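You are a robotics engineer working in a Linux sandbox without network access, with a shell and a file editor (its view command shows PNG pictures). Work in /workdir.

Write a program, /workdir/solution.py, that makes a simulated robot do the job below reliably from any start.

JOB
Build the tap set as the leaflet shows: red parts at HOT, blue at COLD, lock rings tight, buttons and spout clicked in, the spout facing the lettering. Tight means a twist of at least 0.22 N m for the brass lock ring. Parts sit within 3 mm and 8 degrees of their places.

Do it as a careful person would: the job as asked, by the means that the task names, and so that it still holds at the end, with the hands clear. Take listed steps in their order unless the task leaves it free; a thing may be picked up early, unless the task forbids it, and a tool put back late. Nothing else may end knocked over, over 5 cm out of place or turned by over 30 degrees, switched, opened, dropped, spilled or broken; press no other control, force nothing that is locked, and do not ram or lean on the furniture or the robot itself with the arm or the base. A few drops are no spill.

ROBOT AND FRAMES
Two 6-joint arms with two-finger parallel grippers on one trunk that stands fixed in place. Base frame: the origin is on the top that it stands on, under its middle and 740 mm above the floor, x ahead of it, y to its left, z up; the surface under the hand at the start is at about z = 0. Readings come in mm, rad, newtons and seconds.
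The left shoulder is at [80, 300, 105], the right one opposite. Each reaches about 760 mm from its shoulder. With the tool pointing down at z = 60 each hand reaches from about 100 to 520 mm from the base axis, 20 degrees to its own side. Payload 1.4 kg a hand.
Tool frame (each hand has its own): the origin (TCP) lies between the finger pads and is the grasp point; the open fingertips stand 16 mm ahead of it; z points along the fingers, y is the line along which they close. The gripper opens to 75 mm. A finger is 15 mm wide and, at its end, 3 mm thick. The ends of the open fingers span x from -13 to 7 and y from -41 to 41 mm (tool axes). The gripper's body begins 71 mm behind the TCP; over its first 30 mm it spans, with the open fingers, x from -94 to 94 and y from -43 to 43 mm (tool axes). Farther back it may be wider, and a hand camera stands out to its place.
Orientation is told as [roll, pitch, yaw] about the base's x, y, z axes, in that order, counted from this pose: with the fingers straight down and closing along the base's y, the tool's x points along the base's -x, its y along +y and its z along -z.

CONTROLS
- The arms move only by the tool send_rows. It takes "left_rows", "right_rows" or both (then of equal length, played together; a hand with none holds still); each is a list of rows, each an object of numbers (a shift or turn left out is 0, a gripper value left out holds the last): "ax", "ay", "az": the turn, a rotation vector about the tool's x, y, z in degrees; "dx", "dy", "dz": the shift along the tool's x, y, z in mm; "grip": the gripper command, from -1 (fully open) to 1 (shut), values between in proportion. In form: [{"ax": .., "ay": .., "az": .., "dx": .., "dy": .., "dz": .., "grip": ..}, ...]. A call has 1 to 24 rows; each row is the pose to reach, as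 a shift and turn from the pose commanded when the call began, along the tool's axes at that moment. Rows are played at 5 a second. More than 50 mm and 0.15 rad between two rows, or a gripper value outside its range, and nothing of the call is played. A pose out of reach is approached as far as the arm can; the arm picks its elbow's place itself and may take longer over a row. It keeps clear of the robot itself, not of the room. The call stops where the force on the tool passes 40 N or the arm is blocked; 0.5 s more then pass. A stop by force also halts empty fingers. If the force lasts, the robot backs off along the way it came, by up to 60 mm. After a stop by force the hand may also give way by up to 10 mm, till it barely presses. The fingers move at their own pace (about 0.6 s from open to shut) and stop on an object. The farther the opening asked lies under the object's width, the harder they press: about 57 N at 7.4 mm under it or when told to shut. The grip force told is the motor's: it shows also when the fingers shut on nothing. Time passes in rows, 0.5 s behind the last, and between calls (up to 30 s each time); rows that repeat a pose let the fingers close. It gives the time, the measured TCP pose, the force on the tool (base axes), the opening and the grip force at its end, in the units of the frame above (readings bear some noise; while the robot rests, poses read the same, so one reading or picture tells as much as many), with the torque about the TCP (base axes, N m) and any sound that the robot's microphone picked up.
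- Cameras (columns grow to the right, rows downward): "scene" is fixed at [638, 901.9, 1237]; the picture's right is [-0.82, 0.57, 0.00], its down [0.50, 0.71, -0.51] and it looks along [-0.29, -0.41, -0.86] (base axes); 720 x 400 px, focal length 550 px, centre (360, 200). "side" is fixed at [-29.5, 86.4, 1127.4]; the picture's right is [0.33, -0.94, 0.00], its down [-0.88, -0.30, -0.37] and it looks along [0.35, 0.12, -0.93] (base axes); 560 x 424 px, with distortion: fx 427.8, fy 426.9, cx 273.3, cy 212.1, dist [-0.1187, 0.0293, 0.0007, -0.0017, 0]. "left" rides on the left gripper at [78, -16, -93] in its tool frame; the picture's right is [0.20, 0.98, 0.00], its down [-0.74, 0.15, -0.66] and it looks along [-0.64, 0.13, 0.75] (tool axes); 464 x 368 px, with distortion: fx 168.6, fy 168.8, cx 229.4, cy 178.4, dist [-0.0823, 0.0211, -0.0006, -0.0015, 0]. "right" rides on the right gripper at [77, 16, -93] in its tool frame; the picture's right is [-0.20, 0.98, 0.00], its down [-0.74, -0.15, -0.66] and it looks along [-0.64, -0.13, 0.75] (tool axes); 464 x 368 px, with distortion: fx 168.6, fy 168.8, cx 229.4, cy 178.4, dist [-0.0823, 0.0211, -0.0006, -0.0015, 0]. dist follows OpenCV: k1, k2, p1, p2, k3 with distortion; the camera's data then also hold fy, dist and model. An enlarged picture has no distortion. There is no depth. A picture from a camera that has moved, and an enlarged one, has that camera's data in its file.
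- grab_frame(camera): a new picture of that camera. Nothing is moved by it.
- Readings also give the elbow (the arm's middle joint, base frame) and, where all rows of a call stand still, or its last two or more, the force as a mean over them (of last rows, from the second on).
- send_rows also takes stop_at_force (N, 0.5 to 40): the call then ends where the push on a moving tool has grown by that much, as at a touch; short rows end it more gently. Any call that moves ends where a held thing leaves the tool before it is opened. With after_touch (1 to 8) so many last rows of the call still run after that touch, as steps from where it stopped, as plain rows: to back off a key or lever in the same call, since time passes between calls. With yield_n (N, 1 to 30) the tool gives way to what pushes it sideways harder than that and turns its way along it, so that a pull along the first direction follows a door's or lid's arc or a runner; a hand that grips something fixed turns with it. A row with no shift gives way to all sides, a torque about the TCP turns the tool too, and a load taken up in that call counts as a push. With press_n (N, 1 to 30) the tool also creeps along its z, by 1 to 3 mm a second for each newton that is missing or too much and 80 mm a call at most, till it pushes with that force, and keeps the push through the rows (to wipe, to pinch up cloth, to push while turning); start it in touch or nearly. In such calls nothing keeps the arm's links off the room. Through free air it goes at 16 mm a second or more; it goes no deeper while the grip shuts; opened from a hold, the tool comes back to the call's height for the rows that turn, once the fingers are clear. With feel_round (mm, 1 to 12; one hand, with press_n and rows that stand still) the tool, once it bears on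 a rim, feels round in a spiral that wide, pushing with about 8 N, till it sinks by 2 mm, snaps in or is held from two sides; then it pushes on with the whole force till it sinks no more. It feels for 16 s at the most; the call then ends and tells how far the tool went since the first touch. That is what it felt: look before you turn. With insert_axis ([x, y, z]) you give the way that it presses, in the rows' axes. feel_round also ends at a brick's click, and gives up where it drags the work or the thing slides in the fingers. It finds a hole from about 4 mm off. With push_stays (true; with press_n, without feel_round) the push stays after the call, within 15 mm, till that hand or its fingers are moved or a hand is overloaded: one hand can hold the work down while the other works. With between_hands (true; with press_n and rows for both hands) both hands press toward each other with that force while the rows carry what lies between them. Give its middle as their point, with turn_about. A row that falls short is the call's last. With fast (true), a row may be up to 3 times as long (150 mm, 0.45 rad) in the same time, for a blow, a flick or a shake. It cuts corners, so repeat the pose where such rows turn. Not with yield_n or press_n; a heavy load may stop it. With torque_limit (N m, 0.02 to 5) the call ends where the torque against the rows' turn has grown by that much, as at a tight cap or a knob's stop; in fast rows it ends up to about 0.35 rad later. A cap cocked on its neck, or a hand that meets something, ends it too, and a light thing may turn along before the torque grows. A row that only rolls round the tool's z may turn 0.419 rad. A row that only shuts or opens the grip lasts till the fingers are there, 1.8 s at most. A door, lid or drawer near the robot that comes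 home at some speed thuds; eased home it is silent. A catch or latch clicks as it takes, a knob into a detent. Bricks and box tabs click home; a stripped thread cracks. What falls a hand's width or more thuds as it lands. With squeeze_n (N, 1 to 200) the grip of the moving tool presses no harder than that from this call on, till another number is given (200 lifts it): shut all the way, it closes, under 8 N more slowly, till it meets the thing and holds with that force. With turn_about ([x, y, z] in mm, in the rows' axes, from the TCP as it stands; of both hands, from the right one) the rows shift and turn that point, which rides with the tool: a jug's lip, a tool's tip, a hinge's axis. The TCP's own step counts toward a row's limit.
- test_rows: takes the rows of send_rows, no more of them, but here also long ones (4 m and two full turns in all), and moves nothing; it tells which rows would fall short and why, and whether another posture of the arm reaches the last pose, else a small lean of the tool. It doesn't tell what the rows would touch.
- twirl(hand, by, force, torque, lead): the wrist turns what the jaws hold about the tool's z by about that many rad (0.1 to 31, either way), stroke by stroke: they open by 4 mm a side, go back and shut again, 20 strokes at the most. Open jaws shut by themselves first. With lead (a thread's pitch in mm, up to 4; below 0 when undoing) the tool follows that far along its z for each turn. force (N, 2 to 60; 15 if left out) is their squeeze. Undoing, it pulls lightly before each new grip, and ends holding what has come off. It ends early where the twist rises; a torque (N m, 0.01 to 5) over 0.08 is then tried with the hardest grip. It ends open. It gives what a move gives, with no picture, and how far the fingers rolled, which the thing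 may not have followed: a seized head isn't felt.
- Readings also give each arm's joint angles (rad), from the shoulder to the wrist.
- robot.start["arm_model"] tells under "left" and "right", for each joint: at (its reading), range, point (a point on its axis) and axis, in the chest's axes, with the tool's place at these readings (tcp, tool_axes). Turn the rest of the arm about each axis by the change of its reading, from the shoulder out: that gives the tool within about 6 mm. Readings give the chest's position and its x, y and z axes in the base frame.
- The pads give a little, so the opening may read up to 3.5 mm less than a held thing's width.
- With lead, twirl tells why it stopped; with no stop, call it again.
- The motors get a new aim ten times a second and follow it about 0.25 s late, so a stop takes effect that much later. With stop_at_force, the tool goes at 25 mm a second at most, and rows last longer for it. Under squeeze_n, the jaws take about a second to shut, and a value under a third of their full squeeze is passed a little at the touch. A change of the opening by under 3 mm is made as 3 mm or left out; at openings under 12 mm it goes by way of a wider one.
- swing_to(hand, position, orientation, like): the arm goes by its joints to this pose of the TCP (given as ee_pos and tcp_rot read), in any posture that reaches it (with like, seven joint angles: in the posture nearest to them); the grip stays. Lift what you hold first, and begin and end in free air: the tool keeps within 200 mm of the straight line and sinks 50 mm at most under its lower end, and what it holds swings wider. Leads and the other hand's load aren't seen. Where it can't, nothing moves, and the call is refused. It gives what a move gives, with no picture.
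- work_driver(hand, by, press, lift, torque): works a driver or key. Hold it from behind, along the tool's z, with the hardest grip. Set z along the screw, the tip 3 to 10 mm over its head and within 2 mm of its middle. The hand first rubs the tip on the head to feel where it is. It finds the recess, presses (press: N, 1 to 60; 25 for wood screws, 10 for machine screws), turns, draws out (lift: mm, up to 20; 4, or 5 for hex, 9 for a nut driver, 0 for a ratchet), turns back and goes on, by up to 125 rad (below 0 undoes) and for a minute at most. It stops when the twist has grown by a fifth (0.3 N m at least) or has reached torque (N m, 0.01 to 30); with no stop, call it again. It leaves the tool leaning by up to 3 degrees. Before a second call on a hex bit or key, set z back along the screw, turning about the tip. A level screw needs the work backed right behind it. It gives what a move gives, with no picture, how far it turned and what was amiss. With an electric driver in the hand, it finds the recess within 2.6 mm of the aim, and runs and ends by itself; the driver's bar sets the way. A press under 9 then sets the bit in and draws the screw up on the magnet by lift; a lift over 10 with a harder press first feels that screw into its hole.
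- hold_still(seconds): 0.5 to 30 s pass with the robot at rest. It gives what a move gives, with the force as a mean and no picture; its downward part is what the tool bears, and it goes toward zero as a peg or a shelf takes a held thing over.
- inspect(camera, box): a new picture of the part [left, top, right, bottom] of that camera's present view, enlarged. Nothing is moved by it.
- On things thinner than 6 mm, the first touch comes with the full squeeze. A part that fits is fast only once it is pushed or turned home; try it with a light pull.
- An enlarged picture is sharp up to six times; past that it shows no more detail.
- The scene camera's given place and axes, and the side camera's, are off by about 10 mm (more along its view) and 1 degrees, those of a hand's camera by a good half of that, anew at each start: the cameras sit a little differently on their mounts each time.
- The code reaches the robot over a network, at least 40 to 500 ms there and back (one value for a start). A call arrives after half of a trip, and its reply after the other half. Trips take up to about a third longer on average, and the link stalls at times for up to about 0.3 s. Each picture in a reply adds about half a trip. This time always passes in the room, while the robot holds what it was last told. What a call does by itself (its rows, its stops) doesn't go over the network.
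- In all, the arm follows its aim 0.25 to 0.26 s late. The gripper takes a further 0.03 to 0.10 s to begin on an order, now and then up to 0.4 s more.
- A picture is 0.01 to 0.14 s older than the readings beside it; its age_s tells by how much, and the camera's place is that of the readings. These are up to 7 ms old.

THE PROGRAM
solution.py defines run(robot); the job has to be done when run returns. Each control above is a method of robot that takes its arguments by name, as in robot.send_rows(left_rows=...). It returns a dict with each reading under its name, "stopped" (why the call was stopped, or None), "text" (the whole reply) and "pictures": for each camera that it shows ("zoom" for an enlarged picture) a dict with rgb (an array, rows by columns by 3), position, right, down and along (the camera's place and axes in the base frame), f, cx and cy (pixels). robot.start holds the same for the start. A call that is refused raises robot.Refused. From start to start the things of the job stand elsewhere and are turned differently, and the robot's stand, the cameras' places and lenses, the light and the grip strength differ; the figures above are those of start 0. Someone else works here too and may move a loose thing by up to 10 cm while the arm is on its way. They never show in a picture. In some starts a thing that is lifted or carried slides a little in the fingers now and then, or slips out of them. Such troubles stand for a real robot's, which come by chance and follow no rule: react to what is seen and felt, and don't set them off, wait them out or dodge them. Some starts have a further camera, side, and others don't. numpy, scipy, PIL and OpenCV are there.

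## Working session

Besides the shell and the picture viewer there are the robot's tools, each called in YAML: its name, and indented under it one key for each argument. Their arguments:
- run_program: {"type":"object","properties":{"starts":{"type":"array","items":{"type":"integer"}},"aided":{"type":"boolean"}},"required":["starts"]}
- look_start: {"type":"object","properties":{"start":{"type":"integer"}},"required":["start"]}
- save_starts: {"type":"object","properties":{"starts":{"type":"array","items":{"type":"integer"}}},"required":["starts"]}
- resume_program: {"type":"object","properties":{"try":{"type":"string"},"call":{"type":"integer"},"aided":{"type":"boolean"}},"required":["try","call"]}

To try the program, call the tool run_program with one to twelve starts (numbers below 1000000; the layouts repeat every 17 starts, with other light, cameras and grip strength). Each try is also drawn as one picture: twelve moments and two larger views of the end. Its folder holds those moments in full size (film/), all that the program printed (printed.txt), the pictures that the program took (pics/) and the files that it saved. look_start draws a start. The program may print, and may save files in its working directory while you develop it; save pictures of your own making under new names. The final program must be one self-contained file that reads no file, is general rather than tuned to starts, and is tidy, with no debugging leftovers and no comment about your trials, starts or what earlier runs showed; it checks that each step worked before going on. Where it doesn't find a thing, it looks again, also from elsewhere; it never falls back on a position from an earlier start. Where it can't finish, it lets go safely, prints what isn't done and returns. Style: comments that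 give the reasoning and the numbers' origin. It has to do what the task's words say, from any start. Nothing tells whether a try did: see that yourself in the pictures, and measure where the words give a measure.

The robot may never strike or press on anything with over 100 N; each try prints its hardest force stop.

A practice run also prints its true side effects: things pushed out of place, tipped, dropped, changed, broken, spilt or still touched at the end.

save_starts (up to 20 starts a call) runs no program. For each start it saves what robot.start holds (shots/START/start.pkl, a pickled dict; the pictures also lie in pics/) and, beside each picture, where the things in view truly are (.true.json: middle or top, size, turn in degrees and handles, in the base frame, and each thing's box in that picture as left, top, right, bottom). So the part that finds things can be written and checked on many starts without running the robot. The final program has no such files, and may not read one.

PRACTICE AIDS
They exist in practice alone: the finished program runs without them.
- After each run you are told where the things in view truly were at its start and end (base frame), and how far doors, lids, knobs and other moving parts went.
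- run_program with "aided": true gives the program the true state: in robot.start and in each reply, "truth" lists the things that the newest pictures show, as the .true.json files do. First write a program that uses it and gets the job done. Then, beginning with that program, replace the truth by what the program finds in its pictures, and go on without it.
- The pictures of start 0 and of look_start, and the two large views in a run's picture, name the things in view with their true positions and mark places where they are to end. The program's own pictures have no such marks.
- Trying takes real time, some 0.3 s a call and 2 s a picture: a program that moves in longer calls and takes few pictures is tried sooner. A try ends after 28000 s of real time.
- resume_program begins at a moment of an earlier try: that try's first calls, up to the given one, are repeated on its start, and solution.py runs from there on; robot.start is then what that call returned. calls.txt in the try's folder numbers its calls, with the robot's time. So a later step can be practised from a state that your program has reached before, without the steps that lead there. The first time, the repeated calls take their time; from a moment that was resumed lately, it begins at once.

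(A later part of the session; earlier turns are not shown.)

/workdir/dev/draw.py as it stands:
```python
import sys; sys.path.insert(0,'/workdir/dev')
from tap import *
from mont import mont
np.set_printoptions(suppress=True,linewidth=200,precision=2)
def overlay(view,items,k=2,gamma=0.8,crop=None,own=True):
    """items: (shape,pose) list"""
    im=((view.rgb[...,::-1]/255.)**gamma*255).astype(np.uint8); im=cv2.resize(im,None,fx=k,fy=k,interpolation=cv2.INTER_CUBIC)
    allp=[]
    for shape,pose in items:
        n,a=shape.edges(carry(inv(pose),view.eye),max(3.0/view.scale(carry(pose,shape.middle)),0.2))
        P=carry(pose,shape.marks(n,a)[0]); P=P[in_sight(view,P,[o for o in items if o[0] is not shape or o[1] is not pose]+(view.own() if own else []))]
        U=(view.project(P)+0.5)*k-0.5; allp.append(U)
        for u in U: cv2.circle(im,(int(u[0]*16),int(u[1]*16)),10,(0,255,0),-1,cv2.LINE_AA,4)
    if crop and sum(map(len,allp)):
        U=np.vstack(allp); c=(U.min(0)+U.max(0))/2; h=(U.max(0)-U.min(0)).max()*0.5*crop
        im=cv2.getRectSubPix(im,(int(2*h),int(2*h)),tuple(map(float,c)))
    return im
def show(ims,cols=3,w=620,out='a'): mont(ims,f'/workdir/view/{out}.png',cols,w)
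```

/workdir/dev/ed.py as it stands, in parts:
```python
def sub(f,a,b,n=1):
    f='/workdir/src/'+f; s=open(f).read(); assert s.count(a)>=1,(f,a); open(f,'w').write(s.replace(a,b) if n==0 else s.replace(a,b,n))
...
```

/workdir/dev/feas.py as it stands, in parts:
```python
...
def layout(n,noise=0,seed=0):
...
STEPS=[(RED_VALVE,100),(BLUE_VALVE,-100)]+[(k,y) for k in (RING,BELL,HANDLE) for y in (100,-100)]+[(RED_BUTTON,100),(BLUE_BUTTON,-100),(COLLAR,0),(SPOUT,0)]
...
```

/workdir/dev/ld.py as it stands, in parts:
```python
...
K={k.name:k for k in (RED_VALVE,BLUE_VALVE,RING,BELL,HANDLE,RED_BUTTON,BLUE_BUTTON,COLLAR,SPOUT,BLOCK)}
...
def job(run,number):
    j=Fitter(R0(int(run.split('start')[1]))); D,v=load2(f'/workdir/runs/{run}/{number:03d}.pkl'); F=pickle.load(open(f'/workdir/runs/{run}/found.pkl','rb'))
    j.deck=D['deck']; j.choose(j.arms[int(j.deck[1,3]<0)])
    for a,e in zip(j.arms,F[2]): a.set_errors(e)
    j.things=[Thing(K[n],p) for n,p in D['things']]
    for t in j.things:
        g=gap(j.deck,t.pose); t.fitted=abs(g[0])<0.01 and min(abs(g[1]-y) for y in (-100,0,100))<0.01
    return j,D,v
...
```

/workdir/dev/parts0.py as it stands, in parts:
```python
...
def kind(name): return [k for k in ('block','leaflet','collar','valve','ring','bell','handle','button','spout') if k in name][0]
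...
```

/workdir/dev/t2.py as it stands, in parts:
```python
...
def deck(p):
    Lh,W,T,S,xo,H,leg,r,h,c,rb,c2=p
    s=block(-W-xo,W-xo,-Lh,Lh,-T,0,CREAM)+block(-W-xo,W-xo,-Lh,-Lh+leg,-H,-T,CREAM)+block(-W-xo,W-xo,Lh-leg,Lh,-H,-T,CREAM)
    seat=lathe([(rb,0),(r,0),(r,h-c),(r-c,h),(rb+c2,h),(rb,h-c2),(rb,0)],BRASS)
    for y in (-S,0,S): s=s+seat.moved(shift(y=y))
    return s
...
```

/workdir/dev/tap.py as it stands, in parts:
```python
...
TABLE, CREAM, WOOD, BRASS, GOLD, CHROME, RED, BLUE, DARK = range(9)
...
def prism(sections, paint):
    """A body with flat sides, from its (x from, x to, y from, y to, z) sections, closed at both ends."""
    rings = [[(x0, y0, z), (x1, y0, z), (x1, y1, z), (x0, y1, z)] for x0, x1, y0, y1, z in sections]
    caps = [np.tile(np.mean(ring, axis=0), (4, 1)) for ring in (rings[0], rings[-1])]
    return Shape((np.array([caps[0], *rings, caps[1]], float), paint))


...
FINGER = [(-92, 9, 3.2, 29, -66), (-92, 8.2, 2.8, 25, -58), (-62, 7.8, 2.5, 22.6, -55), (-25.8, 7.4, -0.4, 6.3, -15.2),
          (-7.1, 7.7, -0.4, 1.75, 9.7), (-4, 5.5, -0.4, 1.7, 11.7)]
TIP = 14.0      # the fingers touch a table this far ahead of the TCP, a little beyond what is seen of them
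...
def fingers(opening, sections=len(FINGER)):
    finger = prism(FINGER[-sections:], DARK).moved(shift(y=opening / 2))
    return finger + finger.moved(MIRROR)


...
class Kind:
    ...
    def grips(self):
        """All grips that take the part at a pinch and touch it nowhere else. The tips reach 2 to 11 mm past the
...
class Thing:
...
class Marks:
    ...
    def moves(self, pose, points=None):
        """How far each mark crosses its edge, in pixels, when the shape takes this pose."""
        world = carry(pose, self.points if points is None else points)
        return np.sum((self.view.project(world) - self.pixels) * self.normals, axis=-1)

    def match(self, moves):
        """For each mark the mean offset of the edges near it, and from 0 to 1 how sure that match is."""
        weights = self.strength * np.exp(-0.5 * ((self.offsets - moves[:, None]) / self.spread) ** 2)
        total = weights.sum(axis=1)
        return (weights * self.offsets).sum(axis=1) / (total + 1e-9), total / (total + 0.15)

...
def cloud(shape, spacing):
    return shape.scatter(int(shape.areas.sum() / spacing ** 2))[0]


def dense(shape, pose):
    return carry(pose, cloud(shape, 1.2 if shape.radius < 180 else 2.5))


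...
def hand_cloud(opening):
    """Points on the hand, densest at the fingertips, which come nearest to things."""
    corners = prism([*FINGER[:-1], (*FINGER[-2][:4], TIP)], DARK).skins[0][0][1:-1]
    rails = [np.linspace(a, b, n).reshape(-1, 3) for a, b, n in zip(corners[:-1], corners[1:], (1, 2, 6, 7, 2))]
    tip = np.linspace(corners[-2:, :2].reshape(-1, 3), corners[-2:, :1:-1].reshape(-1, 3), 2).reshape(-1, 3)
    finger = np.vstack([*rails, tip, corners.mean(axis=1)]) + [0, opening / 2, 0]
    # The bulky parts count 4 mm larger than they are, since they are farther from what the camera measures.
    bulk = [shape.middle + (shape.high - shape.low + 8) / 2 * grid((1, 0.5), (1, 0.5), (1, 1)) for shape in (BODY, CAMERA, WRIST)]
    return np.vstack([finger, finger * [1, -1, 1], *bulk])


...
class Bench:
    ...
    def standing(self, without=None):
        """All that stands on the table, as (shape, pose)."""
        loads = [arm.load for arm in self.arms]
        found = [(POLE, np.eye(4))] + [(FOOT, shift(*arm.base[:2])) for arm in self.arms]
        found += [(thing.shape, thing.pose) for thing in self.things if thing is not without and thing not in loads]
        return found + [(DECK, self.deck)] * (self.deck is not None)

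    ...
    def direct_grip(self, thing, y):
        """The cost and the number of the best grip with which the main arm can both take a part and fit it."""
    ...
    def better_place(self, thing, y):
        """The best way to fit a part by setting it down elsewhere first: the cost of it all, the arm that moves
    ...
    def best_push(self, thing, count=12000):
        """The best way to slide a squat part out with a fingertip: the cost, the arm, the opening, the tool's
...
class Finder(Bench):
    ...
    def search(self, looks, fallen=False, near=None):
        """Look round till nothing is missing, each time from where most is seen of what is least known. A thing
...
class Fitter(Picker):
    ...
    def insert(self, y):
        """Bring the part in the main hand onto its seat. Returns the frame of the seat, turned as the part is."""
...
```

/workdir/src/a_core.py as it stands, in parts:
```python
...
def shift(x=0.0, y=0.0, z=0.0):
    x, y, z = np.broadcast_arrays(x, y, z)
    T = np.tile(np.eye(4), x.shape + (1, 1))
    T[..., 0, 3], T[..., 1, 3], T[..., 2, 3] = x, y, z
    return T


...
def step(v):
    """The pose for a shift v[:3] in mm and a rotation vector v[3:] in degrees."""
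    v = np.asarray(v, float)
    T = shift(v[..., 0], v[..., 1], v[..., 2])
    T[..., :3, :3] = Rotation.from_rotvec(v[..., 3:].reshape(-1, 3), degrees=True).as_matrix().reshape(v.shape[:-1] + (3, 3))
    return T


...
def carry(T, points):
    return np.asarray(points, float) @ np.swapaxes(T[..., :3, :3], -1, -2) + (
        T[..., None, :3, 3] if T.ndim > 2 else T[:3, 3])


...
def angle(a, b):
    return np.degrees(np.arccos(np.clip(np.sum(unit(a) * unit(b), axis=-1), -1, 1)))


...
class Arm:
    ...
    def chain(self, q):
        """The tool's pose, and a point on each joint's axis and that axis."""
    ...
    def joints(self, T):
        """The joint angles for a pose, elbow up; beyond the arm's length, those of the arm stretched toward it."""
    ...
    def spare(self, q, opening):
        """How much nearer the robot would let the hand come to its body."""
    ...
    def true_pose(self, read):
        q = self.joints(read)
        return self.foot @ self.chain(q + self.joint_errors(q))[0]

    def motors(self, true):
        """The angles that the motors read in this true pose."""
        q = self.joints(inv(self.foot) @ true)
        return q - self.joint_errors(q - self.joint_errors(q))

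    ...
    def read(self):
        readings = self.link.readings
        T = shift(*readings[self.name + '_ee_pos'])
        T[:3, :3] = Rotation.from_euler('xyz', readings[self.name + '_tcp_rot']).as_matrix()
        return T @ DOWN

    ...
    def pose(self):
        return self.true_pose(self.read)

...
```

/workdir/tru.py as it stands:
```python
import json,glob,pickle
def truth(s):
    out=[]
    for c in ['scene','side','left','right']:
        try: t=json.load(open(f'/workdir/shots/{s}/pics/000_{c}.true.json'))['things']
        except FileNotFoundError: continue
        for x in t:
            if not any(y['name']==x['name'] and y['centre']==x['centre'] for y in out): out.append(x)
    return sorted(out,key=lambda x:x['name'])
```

```bash
cd /workdir; cat src/b_things.py; sed -n 1,99p src/b_shapes.py | grep -n "def \|class "
```

```text
# The finger's sections from its root to its tip, for the finger on the +y side with its pad at y = 0.
FINGER = [(-92, 9, 3.2, 29, -66), (-92, 8.2, 2.8, 25, -58), (-62, 7.8, 2.5, 22.6, -55), (-25.8, 7.4, -0.4, 6.3, -15.2),
          (-7.1, 7.7, -0.4, 1.75, 9.7), (-4, 5.5, -0.4, 1.7, 11.7)]
TIP = 14.0      # the fingers touch a table this far ahead of the TCP, a little beyond what is seen of them
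MIRROR = np.diag([1.0, -1.0, 1.0, 1.0])
BODY = block(-92, 12, -43, 43, -130, -68, DARK)
CAMERA = block(64, 100, -32, 32, -120, -82, DARK)
WRIST = block(-90, 2, -45, 45, -215, -130, DARK)
LIMB = lathe([(0, -50), (55, -50), (55, 300), (0, 300)], DARK, 12)


@functools.lru_cache(64)
def fingers(opening, sections=len(FINGER)):
    finger = prism(FINGER[-sections:], DARK).moved(shift(y=opening / 2))
    return finger + finger.moved(MIRROR)


def hand_parts(hand, opening):
    return [(fingers(round(opening, 1)), hand), (BODY, hand)]


# The deck's frame: the origin on its top at the middle seat, x away from the lettering, y toward HOT.
DECK_HEIGHT, SEAT_HEIGHT, SEAT_PITCH = 56.3, 13.0, 100.0
SEAT = lathe([(9.5, 0), (13.55, 0), (13.55, SEAT_HEIGHT), (9.5, SEAT_HEIGHT), (9.5, 0)], BRASS)
DECK = (block(-58.1, 49.5, -159.8, 159.8, -17.4, 0, CREAM) + block(-58.1, 49.5, -159.8, -142, -DECK_HEIGHT, -17.4, CREAM)
        + block(-58.1, 49.5, 142, 159.8, -DECK_HEIGHT, -17.4, CREAM)
        + SEAT.moved(shift(y=-SEAT_PITCH)) + SEAT + SEAT.moved(shift(y=SEAT_PITCH)))


def valve_shape(colour):
    body = [(0, 0), (8.1, 0), (8.9, 0.8), (8.9, 7.9), (8.9, 22), (12.5, 22), (12.5, 25), (7, 25), (7, 31.9), (5, 34), (5, 44), (0, 44)]
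    return (lathe(body, [colour] * 3 + [BRASS] * 4 + [colour] * 2 + [BRASS] * 2, 32)
            + prism([(-3.5, 3.5, -3.5, 3.5, 44), (-3.5, 3.5, -3.5, 3.5, 63.8), (-2.6, 2.6, -2.6, 2.6, 66.3)], BRASS)
            + lathe([(2.6, 66.3), (2.6, 75.2), (1.8, 76), (0, 76)], BRASS, 16))


def handle_shape():
    hub = [(5.3, 0), (10.2, 0), (10.2, 6.5), (14.8, 7.1), (16.9, 12.9), (16.7, 16.9), (14.6, 21.5), (9.3, 22.5), (5.4, 22.5)]
    hole = [[(-k, -k, z), (k, -k, z), (k, k, z), (-k, k, z)] for k, z in ((5.5, 22.5), (3.7, 22.5), (3.7, 1.2), (4.7, 0), (5.5, 0))]
    # The flat top mirrors other things than the shoulder round it, so it counts as another metal, with an edge.
    shape = lathe(hub, [GOLD] * 7 + [BRASS], 32) + Shape((np.array(hole, float), [BRASS] + [GOLD] * 3))
    arm = lathe([(3.9, 13), (5.6, 23.6), (5.2, 25.4), (4, 27), (2.2, 28), (0, 28.3)], CHROME, 16).moved(shift(z=14.2) @ turn('y', 90))
    return sum((arm.moved(turn('z', a)) for a in (0, 90, 180, 270)), shape)


SPOUT_RISE, SPOUT_BEND, SPOUT_ARC = 81.7, 39.5, 148.3


def along_spout(degrees):
    """The frame on the spout's tube this far round its bend, with z along the tube."""
    return shift(x=-SPOUT_BEND, z=SPOUT_RISE) @ turn('y', -np.asarray(degrees, float)) @ shift(x=SPOUT_BEND)


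def spout_shape():
    spigot = [(0, 0), (7.7, 0)] + [(8.9, z) for z in (1.2, 6.2, 7.8, 13.2, 14.8, 21)]      # with two rubber rings
    foot = lathe(spigot + [(16.3, 21), (16.3, 23), (10.5, 27), (10.5, SPOUT_RISE)], [BRASS] * 3 + [DARK, BRASS] * 2 + [CHROME] * 4, 24)
    bend = Shape((carry(along_spout(np.linspace(0, SPOUT_ARC, 15)), carry(turn('z', np.arange(24) * 15), [(10.5, 0, 0)])[:, 0]), CHROME))
    return foot + bend + lathe([(10.5, 0), (12, 0), (12, 14.3), (0, 14.3)], GOLD, 24).moved(along_spout(SPOUT_ARC))


def across(z, turns=36):
    """Pinches across a part's axis at this height: frames whose y is the line along which fingers close."""
    return shift(z=z) @ turn('z', np.arange(turns) * 360 / turns)


# The tool's poses in the part's frame before and after the fingers shut, their openings then, and a cost.
Grips = collections.namedtuple('Grips', 'before after openings widths costs')


class Kind:
    """A kind of thing. Its frame has the origin in the middle of its underside, and z up as it is fitted.

    period: the turn about z after which it looks the same, 0 for a round one.
    pinches: where it can be taken, as (frames, width, cost).
    rests: the ways in which it lies still on a table, as (tilt about x, turn about its own z); the usual one first.
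    over, home: its height above the deck while it is aimed, and once it is fitted.
    proud: how far above home it may stand when it has entered its seat but is not yet pushed in.
    """

    def __init__(self, name, shape, period, pinches=(), rests=((0, 0),), over=0.0, home=0.0, proud=2.5):
        self.name, self.shape, self.period, self.pinches = name, shape, period, pinches
        self.over, self.home, self.proud = over, home, proud
        self.rests = [self.grounded(turn('x', x) @ turn('z', z) @ shift(*-shape.middle)) for x, z in rests]
        self.turns = turn('z', np.arange(0, 360, period if 0 < period < 360 else 10))

    def grounded(self, pose):
        """This pose, raised or lowered till the thing touches the table."""
        return shift(z=-lowest(pose, self.shape.quads[:, 0])) @ pose

    def seen_resting(self, pose, eye, level):
        """This pose, moved along the line of sight, which a picture tells least, till it rests at this level."""
        way = carry(pose, self.shape.middle) - eye
        return shift(*way * (level + self.grounded(pose)[2, 3] - pose[2, 3]) / way[2]) @ pose

    def falls(self):
        """For each whole degree of tilt at which the part may be let go on the table, the tilt at which it comes
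        to rest: it rolls the way in which its weight sinks. The opening fingers may nudge it by 8 degrees."""
        tilts, corners = np.arange(181), self.shape.quads[:, 0] - cloud(self.shape, 1.2).mean(axis=0)
        heights, ends = -lowest(turn('x', tilts) @ turn('z', 45), corners), np.minimum(tilts + 8, 180)
        for _ in tilts:
            around = np.clip(ends + [[-1], [0], [1]], 0, 180)
            ends = around[heights[around].argmin(axis=0), tilts]
        return ends

    def grips(self):
        """All grips that take the part at a pinch and touch it nowhere else. The tips reach 2 to 11 mm past the
        pinch and may be 4 mm off its middle, to get at a part that is hemmed in; a deep bite in the middle is
        safest. As a last resort, one finger of the wide open hand draws a squat, round part to the other."""
        pitch, bite, aside = np.array(list(itertools.product(np.arange(-180, 180, 7.5), (2, 5, 8, 11), (-4, 0, 4)))).T
        points, found = cloud(self.shape, self.shape.radius / 12), []
        heights, backs, outsides = np.array([(z, x, y) for x, _, _, y, z in FINGER]).T
        for frames, width, cost in self.pinches:
            far = (75 - width) / 2 - 6
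            for frame in frames:
                tools = frame @ turn('y', -pitch) @ DOWN @ shift(x=aside, z=bite - TIP)
                x, y, z = np.moveaxis(carry(inv(tools), points), -1, 0)
                beside = (np.abs(y) > width / 2 + 1) & (np.abs(y) < opening_for(width) / 2 + np.interp(z, heights, outsides) + 2)
                fouled = beside & (z < TIP + 1) & (x < 10) & (x > np.interp(z, heights, backs) - 2) | (z < heights[0] + 6)
                free = ~fouled.any(axis=1)
                for drawn in (0, -far, far) if self.period == 0 and far > 8 else (0,):
                    found.append(np.broadcast_arrays(opening_for(width + 2 * abs(drawn)), width, drawn, (cost + 2.5 * (11 - bite) + 7 * np.abs(aside))[free]) + (tools[free],))
        openings, widths, drawn, costs, tools = map(np.concatenate, zip(*found))
        return Grips(tools @ shift(y=drawn), tools, openings, widths, costs + 60 * (drawn != 0))


ANY_WAY_UP = (0, 0), (90, 0), (180, 0)


def opening_for(width):
    return np.minimum(np.round(width + 16), 75)


# The valve's top pin ends 68 mm above the deck, so parts that go over it are aimed from a little higher.
RED_VALVE, BLUE_VALVE = VALVES = tuple(Kind(name + ' valve', valve_shape(colour), 90, [(across(56, 4), 7, 0), (across(61, 4), 7, 20)], ((0, 0), (80.3, 0), (101.2, 0)), over=24, home=-8.3)
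                         for name, colour in (('red', RED), ('blue', BLUE)))
RING = Kind('lock ring', lathe([(16, 0), (17.8, 0), (18, 15), (17, 16), (7.6, 16), (7.6, 13), (14, 13), (14, 0), (16, 0)], BRASS), 0,
            [(across(9), 36, 0)], ANY_WAY_UP, over=76, home=9.2)
BELL = Kind('bell cover', lathe([(23, 0), (27, 0), (27, 2.9), (22.4, 5.9), (22.5, 22), (20.8, 27.5), (18.7, 32.3), (16.4, 35), (13.4, 36.7),
                                 (5.5, 38), (5.5, 35.5), (12, 34.5), (15, 32.8), (17, 30.5), (19.5, 24), (20, 0), (23, 0)], CHROME), 0, [(across(19), 45, 0), (across(1.5, 12), 54, 40)], ((0, 0), (103, 0), (180, 0)), over=76)
HANDLE = Kind('cross handle', handle_shape(), 90, [(across(15.5, 4), 56.6, 0), (turn('z', 45) @ across(15.5, 4), 33.4, 20)], ((0, 0), (45, 45), (180, 0)), over=76, home=38)
RED_BUTTON, BLUE_BUTTON = BUTTONS = tuple(Kind(name + ' button', lathe([(0, 10), (2.7, 10), (2.7, 1), (3.7, 0), (8.5, 0), (8.5, 11), (7.2, 12.5), (0, 12.5)], colour, 32), 0,
                                [(across(8), 17, 0)], ANY_WAY_UP, over=76, home=60, proud=4.5) for name, colour in (('red', RED), ('blue', BLUE)))
COLLAR = Kind('collar', lathe([(20, 0), (27, 0), (27, 8.9), (18.9, 14), (14.05, 14), (14.05, 0), (20, 0)], GOLD), 0, [(across(6.5), 54, 0)], ANY_WAY_UP, over=36)
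SPOUT = Kind('spout', spout_shape(), 360,
             [(across(z, 24), 21, 0) for z in (55, 75)] + [(along_spout(a) @ across(0, 24), 21, a / 4) for a in range(15, 140, 20)],
             rests=((93, 0), (-93, 0)), over=26, home=-8, proud=14)
# Before it is pushed home, the spout stands a little higher and leans to its nozzle as far as the seat lets it.
LOOSE_SPOUT = shift(z=SPOUT.home + 12) @ turn('y', -3.6) @ shift(z=-11)
BLOCK = Kind('block', block(-35, 35, -100, 100, 0, 26, WOOD), 180)
HOLE_FLOOR = 5.0      # mm over the table, in the block's holes
LEAFLET = Kind('leaflet', prism([(-210, 210, -96.5, 96, 0), (-210, 210, 90, 96.5, 265)], CREAM), 360)


class Thing:
    def __init__(self, kind, pose, fallen=False):
        self.kind, self.shape, self.pose, self.fallen, self.fitted = kind, kind.shape, pose, fallen, False

    @property
    def level(self):
        """The height of what it rests on."""
        return self.pose[2, 3] - self.kind.grounded(self.pose)[2, 3]

    @property
    def middle(self):
        return carry(self.pose, self.shape.middle)
8:class Shape:
12:    def __init__(self, *skins):
32:    def __add__(self, other):
35:    def moved(self, T):
39:    def facing(self, eye):
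42:    def hides(self, eye, points):
58:    def edges(self, eye, spacing):
71:    def marks(self, numbers, along):
75:    def scatter(self, count):
84:def lathe(outline, paint, corners=40):
91:def prism(sections, paint):
98:def block(x0, x1, y0, y1, z0, z1, paint):
```

```bash
cd /workdir/dev; sed -i '/may_work_at/d' ld.py; cat feas.py; cat dead.py | head -50
```

```text
import sys,pickle,glob,time; sys.path.insert(0,'/workdir/dev'); sys.path.insert(0,'/workdir')
from ld import *
from tru import truth
N={'red valve':RED_VALVE,'blue valve':BLUE_VALVE,'silver bell cover':BELL,'gold cross handle':HANDLE,'gold spout collar':COLLAR,'brass lock ring':RING,'red button':RED_BUTTON,'blue button':BLUE_BUTTON,'silver spout':SPOUT,'valve block':BLOCK,'tap set leaflet':LEAFLET}
class R:
    def __init__(s,n): s.start=pickle.load(open(f'/workdir/shots/{n}/start.pkl','rb'))
def layout(n,noise=0,seed=0):
    fs=[f for f in sorted(glob.glob('/workdir/runs/*/found.pkl')) if int(f.split('start')[-1].split('/')[0])%17==n]
    if not fs: return None
    deck,F=pickle.load(open(fs[-1],'rb'))[:2]
    j=Fitter(R(n)); j.deck=deck; j.choose(j.arms[int(deck[1,3]<0)])
    r=np.random.default_rng(seed)
    for t in truth(n):
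        k=N[t['name']]
        if k in (SPOUT,LEAFLET,BLOCK):
            p=[p for m,p in F if m==k.name]
            if not p: print('no',k.name); continue
            p=p[0]; p=shift(*(t['centre']-carry(p,k.shape.middle))*[1,1,k is SPOUT])@p if k is not LEAFLET else p
        else: p=shift(*t['centre'][:2])@turn('z',t['yaw'])
        j.things.append(Thing(k,shift(*r.normal(size=2)*noise)@p))
    return j
STEPS=[(RED_VALVE,100),(BLUE_VALVE,-100)]+[(k,y) for k in (RING,BELL,HANDLE) for y in (100,-100)]+[(RED_BUTTON,100),(BLUE_BUTTON,-100),(COLLAR,0),(SPOUT,0)]
if __name__=='__main__':
  for n in map(int,sys.argv[2:]):
    j=layout(n%17,float(sys.argv[1]),n)
    if j is None: continue
    out=[]; t0=time.time()
    for k,y in STEPS:
        c=[t for t in j.things if t.kind is k and not t.fitted]
        if not c: continue
        t=min(c,key=lambda t:norm(t.middle-(j.deck@shift(y=y))[:3,3])); txt=k.name[:6]+':'
        for it in range(5):
            cost,g=j.direct_grip(t,y)
            det,arm,g2,p=j.better_place(t,y) if cost>100 else (np.inf,)*4
            if det+30<cost: txt+=' %s%.0f/%.0f>'%('m' if arm is j.main else 'h',det,cost); t.pose=p
            elif g is None: txt+=' STUCK%s'%t.middle.round(); break
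            else: txt+=' %.0f'%cost; break
        t.pose,t.fitted=j.deck@shift(y=y,z=k.home if k is not RING else 4.5),True; out.append(txt)
    print(n,j.deck[:2,3].round(),'|'.join(out),'%.0fs'%(time.time()-t0),flush=True)
from feas import *
def critical(n,kind,r):
    j=layout(n); j.things=[t for t in j.things if t.kind is LEAFLET]
    done=[s for s in STEPS[:[k for k,y in STEPS].index(kind)]]
    for k,y in done:
        t=Thing(k,j.deck@shift(y=y,z=k.home if k is not RING else 4.5)); t.fitted=True; j.things.append(t)
    H=Heights(j.standing()); rad=kind.shape.high[0]
    while True:
        p=np.r_[r.uniform([-30,-600],[620,600]),0]; g=H.distances(p)-rad; rr=[norm(p[:2]-a.base[:2]) for a in j.arms]
        if min(rr)>95 and g>0 and j.within_reach(p) and (g<12 or min(rr)<118) and p[0]<j.deck[0,3]+90 and min(rr)<560: break
    t=Thing(kind,shift(*p)@turn('z',r.uniform(0,90))); j.things.append(t); return j,t,g
if __name__=='__main__':
  kind={k.name.split()[-1]:k for k in K.values()}[sys.argv[1]]
  for seed in range(int(sys.argv[2]),int(sys.argv[3])):
    r=np.random.default_rng(seed); n=[0,1,2,3,15][seed%5]; j,t,g=critical(n,kind,r); y=r.choice([-100,100])*(kind is not COLLAR); t0=time.time()
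    txt='%d deck%s at%s gap %.0f r %.0f:'%(seed,j.deck[:2,3].round(),t.middle[:2].round(),g,min(norm(t.middle[:2]-a.base[:2]) for a in j.arms))
    for it in range(6):
        cost,gr=j.direct_grip(t,y); det,arm,g2,p=j.better_place(t,y) if cost>100 else (np.inf,)*4
        least=min(cost,det+50); push=j.best_push(t) if least>170 else (np.inf,)
        if push[0]<least: txt+=' push%s %.0f/%.0f op%d lean%.0f %s>'%('m' if push[1] is j.main else 'h',push[0],least,push[2],angle(push[3][:3,2],-UP),push[5][:2].round()); t.pose=shift(*push[5])@t.pose
        elif det+50<cost: txt+=' %s%.0f/%.0f>'%('m' if arm is j.main else 'h',det,cost); t.pose=p
        elif gr is None: txt+=' STUCK'; break
        else: txt+=' %.0f'%cost+(' (push %.0f)'%push[0])*int(least>170); break
    print(txt,'%.0fs'%(time.time()-t0),flush=True)
```

```bash
cd /workdir/dev; cat > /tmp/b15.py <<'E'
import sys; sys.path.insert(0,'/workdir/dev')
from feas import *
def show(j,t,y):
    cost,g=j.direct_grip(t,y); det,arm,g2,p=j.better_place(t,y); push=j.best_push(t)
    d=lambda a,T,op:'%s lean %.0f q%s op %d spare %.0f'%(a.name,angle(T[:3,2],-UP),a.joints(T).round(),op,a.spare(a.motors(T),op))
    print(' direct %.0f'%cost,g is not None and d(j.main,t.pose@t.kind.grips.before[g],t.kind.grips.openings[g]))
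    print(' move %.0f'%det,g2 is not None and d(arm,t.pose@t.kind.grips.before[g2],t.kind.grips.openings[g2]))
    print(' push %.0f'%push[0],len(push)>1 and (d(push[1],push[3],push[2]),push[5].round()))
for late in (0,1):
    j=layout(15); t=[t for t in j.things if t.kind is BLUE_BUTTON][0]
    if late:
        j.things=[o for o in j.things if o.kind in (BLUE_BUTTON,SPOUT,BLOCK,LEAFLET,COLLAR)]
        for k,y in STEPS[:9]:
            o=Thing(k,j.deck@shift(y=y,z=k.home if k is not RING else 4.5)); o.fitted=True; j.things.append(o)
    for dx in (0,2):
        t.pose=shift(dx,dx)@t.pose; print('late',late,t.middle,j.deck[:3,3]); show(j,t,-100)
E
python3 /tmp/b15.py
```

```text
late 0 [ 159.   -238.      6.25] [ 240.87 -200.45   56.3 ]
 direct 221 right lean 15 q[ 43. -36. 139.  66.  10.  42.] op 75 spare 9
 move 256 right lean 15 q[ 43. -36. 139.  66.  10.  42.] op 75 spare 9
 push 197 ('right lean 19 q[ 44. -40. 140.  65.  12.  43.] op 75 spare 8', array([ 0., 45.,  0.]))
late 0 [ 161.   -236.      6.25] [ 240.87 -200.45   56.3 ]
 direct 211 right lean 15 q[ 43. -35. 138.  66.  10.  42.] op 75 spare 11
 move 243 right lean 15 q[ 43. -35. 138.  66.  10.  42.] op 75 spare 11
 push 502 ('right lean 20 q[ 42. -44. 142.  64.   9.  39.] op 75 spare 7', array([ 0., 15.,  0.]))
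late 1 [ 159.   -238.      6.25] [ 240.87 -200.45   56.3 ]
 direct 211 right lean 38 q[ 76.  10. 125.  77.  20. -28.] op 33 spare 7
 move 234 right lean 38 q[ 76.  10. 125.  77.  20. -28.] op 33 spare 7
 push 236 ('right lean 20 q[ 48. -39. 140.  65.  15.  46.] op 75 spare 7', array([ 0., 15.,  0.]))
late 1 [ 161.   -236.      6.25] [ 240.87 -200.45   56.3 ]
 direct 212 right lean 15 q[ 43. -35. 138.  66.  10.  42.] op 75 spare 11
 move 247 right lean 23 q[ 75.  -9. 133.  72.  16. -43.] op 33 spare -0
 push 346 ('right lean 19 q[ 43. -41. 141.  65.  13.  41.] op 52 spare 3', array([ 0., 45.,  0.]))
```

```bash
cd /workdir/dev; cat > /tmp/b16.py <<'E'
import sys; sys.path.insert(0,'/workdir/dev')
from ld import *
j,D,v=job('048_start15',189); t=[t for t in j.things if t.kind is BLUE_BUTTON][0]; a=j.main
cost,g=j.direct_grip(t,-100); T=D['pose']@t.kind.grips.before[g]; print(cost,t.middle,D['pose'][:3,3],T[:3,3],a.joints(T).round(),t.kind.grips.openings[g],j.deck[:3,3])
for name,T in (('goal',T),('stuck',T@inv(step([5.09,-5.37,-3.45,1.24,1.36,-0.21])))):
    hc=hand_cloud(75); p=carry(T,hc)
    from scipy.spatial import cKDTree
    for sh,po in j.standing(t):
        d,i=cKDTree(dense(sh,po)).query(p)
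        if d.min()<15: print(name,po[:3,3].round(),'dist %.1f'%d.min(),'hand pt',hc[d.argmin()].round(),'at',p[d.argmin()].round())
    print(name,'lowest',p[:,2].min(),hc[p[:,2].argmin()].round(),p[p[:,2].argmin()].round(),T[:3,3].round(1))
E
python3 /tmp/b16.py; grep -n "^#\|" ../runs/048_start15/log.txt | grep -E "^[0-9]+:(2[3-7])[0-9][0-9] .*(grip| in |TROUBLE|allowed True|seen)" | cut -c1-160 | grep -A4 -B1 "allowed True" | head -70
```

```text
227.06793282849068 [ 160.32 -235.37    6.27] [ 160.64 -236.      1.7 ] [ 152.93 -213.28   20.3 ] [ 43. -36. 138.  66.  10.  40.] 75.0 [ 240.46 -197.43   56.3 ]
goal [  60. -300.    0.] dist 9.6 hand pt [  71.  -36. -101.] at [  60. -253.  100.]
goal [ 241. -297.   94.] dist 7.3 hand pt [-92. -66. -66.] at [ 227. -277.  108.]
goal [ 241. -297.   56.] dist 13.5 hand pt [-92. -62. -58.] at [ 229. -273.  100.]
goal [ 240. -197.   56.] dist 1.9 hand pt [-33. -47. -23.] at [ 180. -259.   51.]
goal lowest 4.733553432188449 [  8. -39.  14.] [ 150. -253.    5.] [ 152.9 -213.3   20.3]
stuck [  60. -300.    0.] dist 12.5 hand pt [  71.  -36. -124.] at [  57. -250.  117.]
stuck [ 241. -297.   94.] dist 4.5 hand pt [-92. -66. -66.] at [ 231. -274.  106.]
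stuck [ 241. -297.   56.] dist 14.3 hand pt [-92. -62. -58.] at [ 233. -269.   99.]
stuck [ 240. -197.   56.] dist 0.7 hand pt [-33.  38. -23.] at [ 182. -170.   51.]
stuck lowest 2.034379888177849 [  8. -39.  14.] [ 157. -247.    2.] [ 158.6 -207.7   18.5]
784:2315 grip right blue button [ 161.26 -236.16    6.27] lean 14.96 opening 75.00
785:2324 allowed True 7.97
786:2328 #196 seen blue button 0.75 [-0.66  0.3   0.82 -0.04  0.03  0.08]
788:2337 TROUBLE the fingers met something on their way
796:2348 grip right blue button [ 160.56 -235.97    6.27] lean 14.86 opening 33.00
799:2360 grip right blue button [ 160.56 -235.97    6.27] lean 14.86 opening 33.00
--
809:2388 grip left blue button [ 160.56 -235.97    6.27] lean 44.86 opening 33.00
810:2397 allowed True -0.19
811:2412 #201 seen blue button 0.79 [-1.42  0.39  0.53  0.    0.03  1.52]
813:2421 TROUBLE the left arm cannot get there
820:2439 grip right blue button [ 160.81 -236.08    6.3 ] lean 14.94 opening 33.00
824:2450 grip left blue button [ 160.81 -236.08    6.3 ] lean 29.85 opening 0.00
--
830:2468 grip right blue button [ 160.81 -236.08    6.3 ] lean 14.67 opening 75.00
831:2478 allowed True 8.46
832:2482 #205 seen blue button 0.75 [-0.58  0.44  1.62  0.08 -0.06  0.56]
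834:2491 TROUBLE the fingers met something on their way
842:2500 grip left blue button [ 159.93 -235.49    6.3 ] lean 44.83 opening 33.00
846:2512 grip left blue button [ 159.93 -235.49    6.3 ] lean 44.83 opening 33.00
--
856:2540 grip right blue button [ 159.93 -235.49    6.3 ] lean 14.67 opening 75.00
857:2550 allowed True 7.06
858:2553 #209 seen blue button 0.76 [ 0.75 -0.6   1.33 -0.07 -0.03 -1.74]
860:2562 TROUBLE the fingers met something on their way
868:2574 grip left blue button [ 160.58 -235.42    6.26] lean 29.99 opening 33.00
872:2584 grip left blue button [ 160.58 -235.42    6.26] lean 29.99 opening 33.00
--
898:2649 grip right blue button [ 160.58 -235.42    6.26] lean 27.78 opening 0.00
899:2659 allowed True -0.90
900:2665 #213 seen blue button 0.77 [-0.1  -0.32  1.36 -0.12  0.05  1.11]
901:2670 >> send_rows {'stopped': 'stopped in row 5 (right hand): the force on the tool passed its limit at 40 N (the readings are from after the stop); the com
902:2671 TROUBLE the right arm stopped: stopped in row 5 (right hand): the force on the tool passed its limit at 40 N (the readings are from after the stop); th
909:2681 grip right blue button [ 161.25 -236.74    6.31] lean 14.63 opening 75.00
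910:2692 allowed True 7.43
911:2696 #217 seen blue button 0.75 [-0.52  0.82  0.91  0.06 -0.07  0.96]
913:2708 TROUBLE the fingers met something on their way
```

View /workdir/runs/048_start15/189_seen.jpg

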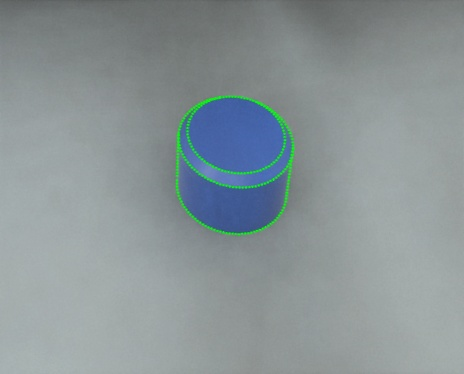

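```bash
cd /workdir/dev; cat > /tmp/met.py <<'E'
import sys,re; sys.path.insert(0,'/workdir/dev')
from ld import *
from scipy.spatial import cKDTree
num=lambda s:np.array(list(map(float,s.split())))
out=[]
for d in sorted(glob.glob('/workdir/runs/04[0-9]_start*')):
    try: L=open(d+'/log.txt').read().split('\n'); M=open(d+'/moves.txt').read().split('\n')
    except OSError: continue
    pic=op=None
    for l in L:
        m=re.search(r'#(\d+) seen',l); pic=int(m[1]) if m else pic
        m=re.search(r' grip (left|right) .* opening ([\d.]+)',l)
        if m: op=float(m[2]); an=m[1]
        m=re.match(r' *(\d+) in \[(.*)\]',l)
        if m and pic and op is not None and norm(num(m[2])[:3])>2.0:
            t=int(m[1]); mv=[x for x in M if x and int(x.split()[0])<=t and 'reach' in x][-1]
            at=num(re.search(r'at \[(.*?)\]',mv)[1]); q=num(re.search(r' q \[(.*?)\]',mv)[1]); F=num(re.search(r' F \[(.*?)\]',mv)[1])
            try: j,D,v=job(d.split('/')[-1],pic)
            except Exception as e: continue
            a=j.arms[an=='right']; T=a.true_pose(a.chain(q)[0]); T[:3,3]=at
            th=min(j.things,key=lambda o:norm(o.pose[:3,3]-D['pose'][:3,3])); off=shift(*(th.pose[:3,3]-D['pose'][:3,3])*[1,1,0]); 
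            hc=np.vstack([cloud(s,2.0) for s in (fingers(op),BODY,CAMERA,WRIST)]); p=carry(T,hc); best=[]
            for sh,po in j.standing(th):
                dd,i=cKDTree(dense(sh,po)).query(p); best.append((dd.min(),hc[dd.argmin()],p[dd.argmin()],'deck' if sh is DECK else 'foot' if sh is FOOT else [n for n,k in K.items() if k.shape is sh]))
            b=min(best,key=lambda b:b[0])
            print(d[14:],t,an[0],D['name'],'op',op,'gap',num(m[2])[:3].round(1),'F',F.round(),'| low %.1f'%p[:,2].min(),b[3],'%.1f'%b[0],b[1].round(),b[2].round(),'spare %.0f'%a.spare(q,op))
E
OMP_NUM_THREADS=1 python3 /tmp/met.py
```

```text
048_start15 1562 l lock ring op 0.0 gap [-0.2 -2.2 -0.4] F [-2. -1.  1.] | low 6.1 foot 7.7 [-3.  2. 12.] [ 17. 218.  10.] spare 13
048_start15 2106 r blue button op 75.0 gap [ 5.1 -5.4 -3.4] F [-4.  1. 10.] | low 8.8 deck 4.7 [-37. -48. -27.] [ 179. -265.   59.] spare 2
048_start15 2337 r blue button op 75.0 gap [ 5.7 -4.4 -3.2] F [-6.  2. 11.] | low 7.9 deck 5.4 [-39.  41. -30.] [ 177. -175.   58.] spare 1
048_start15 2491 r blue button op 75.0 gap [ 6.  -4.  -2.8] F [-4.  0.  9.] | low 8.5 deck 5.1 [-38. -48. -29.] [ 178. -264.   59.] spare 1
048_start15 2562 r blue button op 75.0 gap [ 6.  -0.2 -4.1] F [-8. -0. 11.] | low 9.4 deck 4.5 [-37.  42. -28.] [ 179. -172.   59.] spare 2
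048_start15 2708 r blue button op 75.0 gap [ 5.6 -3.5 -3.8] F [-6.  1. 11.] | low 9.1 deck 4.4 [-38. -45. -28.] [ 178. -260.   58.] spare 0
048_start17 755 l bell cover op 61.0 gap [ 2.6 -0.2  0.8] F [-1.  2. -0.] | low 2.6 deck 23.1 [100.  32. -82.] [274.  25.  74.] spare 168
048_start32 973 l lock ring op 18.0 gap [ 0.4  3.9 -1.2] F [-5.  0.  2.] | low 8.2 foot 23.2 [-66. -43. -69.] [ -1. 300. 103.] spare 13
048_start34 755 l bell cover op 61.0 gap [ 4.2  2.7 -2.4] F [-6.  1.  8.] | low 12.2 deck 4.7 [-32. -40. -22.] [226. 273.  57.] spare 5
048_start34 884 l bell cover op 61.0 gap [-1.4  0.7 -1.8] F [-2.  2. -1.] | low 7.8 deck 26.5 [100.  32. -82.] [278.  22.  77.] spare 166
048_start62 986 r blue button op 33.0 gap [ 2.8 -2.6 -1.3] F [-8.  1.  7.] | low 5.2 deck 5.0 [-33.  26. -24.] [ 277. -261.   57.] spare 32
048_start62 1055 r blue button op 33.0 gap [ 2.4  1.5 -2.2] F [-7. -0. 10.] | low 9.2 deck 5.2 [-34. -26. -24.] [ 277. -336.   56.] spare 19
```

```bash
cd /workdir/dev; sed -e 's/norm(num(m\[2\])\[:3\])>2.0/norm(num(m[2])[:3])<=2.0/' -e "s/            print(d\[14:\]/            if b[0]<9: print(d[14:]/" /tmp/met.py > /tmp/met2.py; OMP_NUM_THREADS=1 python3 /tmp/met2.py; grep -l " in \[" ../runs/0*/log.txt | wc -l
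```

```text
048_start15 506 r lock ring op 52.0 gap [ 0.3 -0.5  0.5] F [ 1.  3. -1.] | low 2.1 ['block'] 4.1 [100.  26. -82.] [113.  54.  36.] spare 14
048_start17 704 l bell cover op 61.0 gap [ 0.   0.8 -1.1] F [-1.  2.  2.] | low 20.1 deck 2.9 [-27. -37. -16.] [227. 277.  58.] spare 5
048_start23 1293 r collar op 70.0 gap [ 0.4 -0.1  0.9] F [5. 6. 2.] | low -2.9 ['block'] 5.8 [100.  32. -82.] [384.  20.  33.] spare 204
048_start32 431 r lock ring op 52.0 gap [-0.4 -0.4  0.4] F [1. 5. 1.] | low -0.8 ['block'] 4.4 [100. -30. -82.] [180.  47.  32.] spare 17
048_start34 795 l bell cover op 27.0 gap [-0.3  0.1 -1.2] F [-1.  1.  4.] | low 3.6 deck 6.9 [-12. -31. -43.] [225. 345.  59.] spare 31
048_start34 828 l bell cover op 61.0 gap [-0.1  0.3  0.3] F [-1. -1.  1.] | low 17.8 deck 8.6 [-27. -37. -16.] [223. 236.  58.] spare 8
048_start37 196 l red valve op 23.0 gap [0.1 0.1 0. ] F [0. 0. 3.] | low 44.9 deck 2.5 [ 8. 14.  4.] [391. 215.  53.] spare 184
048_start37 1249 l spout op 37.0 gap [ 0.3 -0.  -0.7] F [-1. -2.  0.] | low 16.7 ['block'] 3.8 [-25.  24. -15.] [290. 468.  31.] spare 116
048_start45 989 r blue button op 9.0 gap [ 0.  -0.1 -0.2] F [-2. -0.  1.] | low 4.5 deck 7.8 [-39.  17. -30.] [ 274. -377.   54.] spare 74
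048_start45 1108 r spout op 37.0 gap [ 0.4 -0.1  0.1] F [-2. -4.  1.] | low 5.7 ['block'] 6.7 [  6. -19.  11.] [436. -33.  35.] spare 175
048_start62 958 r blue button op 9.0 gap [ 0.  -0.6 -0.2] F [ 0. -1. -1.] | low 5.4 deck 7.5 [-39.  17. -30.] [ 275. -377.   56.] spare 71
048_start62 1030 r blue button op 9.0 gap [-0.  -0.5  0.1] F [-0.  1.  2.] | low 6.0 deck 7.6 [-32. -14. -22.] [ 274. -240.   53.] spare 47
048_start62 1155 r spout op 37.0 gap [-0.8 -0.3 -0.1] F [-2. -3. -1.] | low 4.2 ['block'] 7.3 [  6. -19.  11.] [436. -32.  34.] spare 175
8
```

```bash
cd /workdir; grep -n "FINGER\b\|fingers(" src/*.py | cut -c1-170; cat src/f_calib.py | sed -n 1,75p
```

```text
src/b_things.py:2:FINGER = [(-92, 9, 3.2, 29, -66), (-92, 8.2, 2.8, 25, -58), (-62, 7.8, 2.5, 22.6, -55), (-25.8, 7.4, -0.4, 6.3, -15.2),
src/b_things.py:13:def fingers(opening, sections=len(FINGER)):
src/b_things.py:14:    finger = prism(FINGER[-sections:], DARK).moved(shift(y=opening / 2))
src/b_things.py:19:    return [(fingers(round(opening, 1)), hand), (BODY, hand)]
src/b_things.py:113:        heights, backs, outsides = np.array([(z, x, y) for x, _, _, y, z in FINGER]).T
src/e_room.py:17:    corners = prism([*FINGER[:-1], (*FINGER[-2][:4], TIP)], DARK).skins[0][0][1:-1]
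src/f_calib.py:34:    def see_fingers(self, arm):
src/f_calib.py:35:        tips = fingers(round(arm.opening, 1), 4)
src/f_calib.py:36:        view = arm.zoom(box_round(arm.lens(), carry(arm.pose, cloud(fingers(round(arm.opening, 1), 3), 3.0)), 25))
src/g_bench.py:75:        body = other.limbs(hand) + [(shape, hand) for shape in (fingers(75), BODY, CAMERA, WRIST)]
src/h_find.py:49:                if calibration.see_fingers(arm):
# ----------------------------------------------------------------------------------------------
# Calibration
# ----------------------------------------------------------------------------------------------

# Likely sizes of an arm's errors, in the order of Arm.set_errors: the camera's (from the robot's
# description), the motors' zeros (the wrist's are the largest), and the joints' give.
LIKELY_ERRORS = np.array([4, 4, 7, 0.6, 0.6, 0.6, 0.7, 0.4, 0.4, 3, 3, 3, 0.15, 0.15, 0.5, 0.7, 30, 30, 10, 0.7, 1.0])


def box_round(view, points, rim=12):
    """The smallest box of the picture's proportions that holds those of the points that are in view."""
    pixels = view.project(points)
    pixels = pixels[view.inside(pixels, -20)]
    if not len(pixels):
        raise Trouble('the place to look at is out of view')
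    low, high = pixels.min(axis=0) - rim, pixels.max(axis=0) + rim
    half = view.size / 2 * np.clip(np.max((high - low) / view.size), 1 / 6, 0.95)      # sharp up to six times
    middle = np.clip((low + high) / 2, half, view.size - half)
    return np.r_[middle - half, middle + half]


def zoom_on(arm, shape, poses, margin):
    """An enlarged picture that holds a shape in any of these poses, with a margin in mm."""
    points = carry(poses, cloud(shape, shape.radius / 6)).reshape(-1, 1, 3)
    return arm.zoom(box_round(arm.lens(), (points + margin * np.vstack([np.eye(3), -np.eye(3)])).reshape(-1, 3), 6))


class Calibration:
    """Finds the arms' errors and the deck's place from sightings of the fingertips and of the deck."""

    def __init__(self, arms):
        self.arms, self.deck, self.fingers, self.sightings = arms, None, {}, []

    def see_fingers(self, arm):
        tips = fingers(round(arm.opening, 1), 4)
        view = arm.zoom(box_round(arm.lens(), carry(arm.pose, cloud(fingers(round(arm.opening, 1), 3), 3.0)), 25))
        offsets = grid((16, 2), (16, 2), (28, 4)) @ view.pose[:3, :3].T      # four times the likely error
        found = offsets[np.argmax(edge_scores(tips, view.hand, offsets, view, 1.2))]
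        fit = Fit(tips, shift(*found) @ view.hand, [view], [4, 4, 4, 0.7, 0.7, 0.7], past_hand=False)
        if fit.quality < 0.55:
            return False
        self.fingers[arm] = inv(view.pose) @ fit.pose
        self.solve()
        return True

    def add(self, view, fit):
        # Besides the fit's own error, the joints' play moves the deck by some 0.4 mm and 0.15 degrees.
        spread = inv(fit.information + 0.01 * np.eye(6)) * 4 + np.diag([0.4, 0.4, 0.4, 0.15, 0.15, 0.12]) ** 2
        self.sightings.append((view.arm, view.read, inv(view.pose) @ fit.pose, np.linalg.cholesky(inv(spread)).T))
        if self.deck is None:
            self.deck = shift(*fit.pose[:2, 3], DECK_HEIGHT) @ turn('z', heading(fit.pose[:, 0]))
        self.solve()

    def solve(self):
        def misfit(x):
            deck = shift(x[0], x[1], DECK_HEIGHT) @ turn('z', x[2])
            parts = []
            for arm, errors in zip(self.arms, x[3:].reshape(2, -1)):
                arm.set_errors(errors)
                # However the motors are off, the fingertips start within some millimetres of their reading.
                parts += [errors / LIKELY_ERRORS, gap(arm.first, arm.true_pose(arm.first))[:3] / 5]
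                if arm in self.fingers:
                    parts.append(gap(arm.mount @ self.fingers[arm], np.eye(4)) / [0.3, 0.3, 0.3, 0.4, 0.4, 0.4])
                own = [s[1:] for s in self.sightings if s[0] is arm]
                if own:
                    reads, seen, weights = map(np.array, zip(*own))
                    parts.append((weights @ gap(arm.true_pose(reads) @ arm.mount @ seen, deck)[..., None]).ravel())
            return np.concatenate(parts)

        place = np.zeros(3) if self.deck is None else np.r_[self.deck[:2, 3], heading(self.deck[:, 0])]
        self.result = least_squares(misfit, np.concatenate([place, *(arm.errors for arm in self.arms)]), loss='soft_l1', f_scale=2.0)
        x = self.result.x
        misfit(x)
        if self.sightings:
            self.deck = shift(x[0], x[1], DECK_HEIGHT) @ turn('z', x[2])
```

```bash
cd /workdir; python3 - <<'E'
import sys; sys.path.insert(0,'dev')
from ed import *
sub('b_things.py',"MIRROR = ","HULL = [*FINGER[:2], *FINGER[3:5], (*FINGER[4][:4], TIP)]      # a finger as it meets things: the notch in its back gives no room\nMIRROR = ")
sub('b_things.py',"for x, _, _, y, z in FINGER]","for x, _, _, y, z in HULL]")
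sub('e_room.py',"prism([*FINGER[:-1], (*FINGER[-2][:4], TIP)], DARK)","prism(HULL, DARK)")
sub('e_room.py',"(1, 2, 6, 7, 2)","(2, 12, 7, 2)")
E
python3 dev/build.py; cd dev; python3 - <<'E'
from tap import *
h=hand_cloud(0); print(len(h)); print(h[:110:4].round())
E
python3 /tmp/b15.py
```

```text
435
[[-92.   3. -66.]
 [-92.   3. -58.]
 [-92.   3. -58.]
 [-86.   3. -54.]
 [-80.   2. -50.]
 [-74.   2. -46.]
 [-68.   2. -42.]
 [-62.   1. -39.]
 [-56.   1. -35.]
 [-50.   1. -31.]
 [-44.   0. -27.]
 [-38.   0. -23.]
 [-32.  -0. -19.]
 [-26.  -0. -15.]
 [-26.  -0. -15.]
 [-23.  -0. -11.]
 [-20.  -0.  -7.]
 [-16.  -0.  -3.]
 [-13.  -0.   1.]
 [-10.  -0.   6.]
 [ -7.  -0.  10.]
 [ -7.  -0.  10.]
 [ -7.  -0.  14.]
 [ -7.  -0.  10.]
 [ -7.   2.  10.]
 [-42.  16. -66.]
 [  0.   1.  14.]
 [-92. -29. -66.]]
late 0 [ 159.   -238.      6.25] [ 240.87 -200.45   56.3 ]
 direct 286 right lean 23 q[ 50. -42. 141.  66.  17.  48.] op 75 spare 3
 move 322 right lean 23 q[ 50. -42. 141.  66.  17.  48.] op 75 spare 3
 push inf False
late 0 [ 161.   -236.      6.25] [ 240.87 -200.45   56.3 ]
 direct 228 right lean 30 q[ 79.  -1. 131.  73.  19. -37.] op 33 spare 0
 move 261 right lean 30 q[ 79.  -1. 131.  73.  19. -37.] op 33 spare 0
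 push inf False
late 1 [ 159.   -238.      6.25] [ 240.87 -200.45   56.3 ]
 direct 289 right lean 23 q[ 50. -42. 141.  66.  17.  48.] op 75 spare 3
 move 324 right lean 23 q[ 50. -42. 141.  66.  17.  48.] op 75 spare 3
 push inf False
late 1 [ 161.   -236.      6.25] [ 240.87 -200.45   56.3 ]
 direct 234 right lean 30 q[ 79.  -1. 131.  73.  19. -37.] op 33 spare 0
 move 262 right lean 30 q[ 79.  -1. 131.  73.  19. -37.] op 33 spare 0
 push inf False
```

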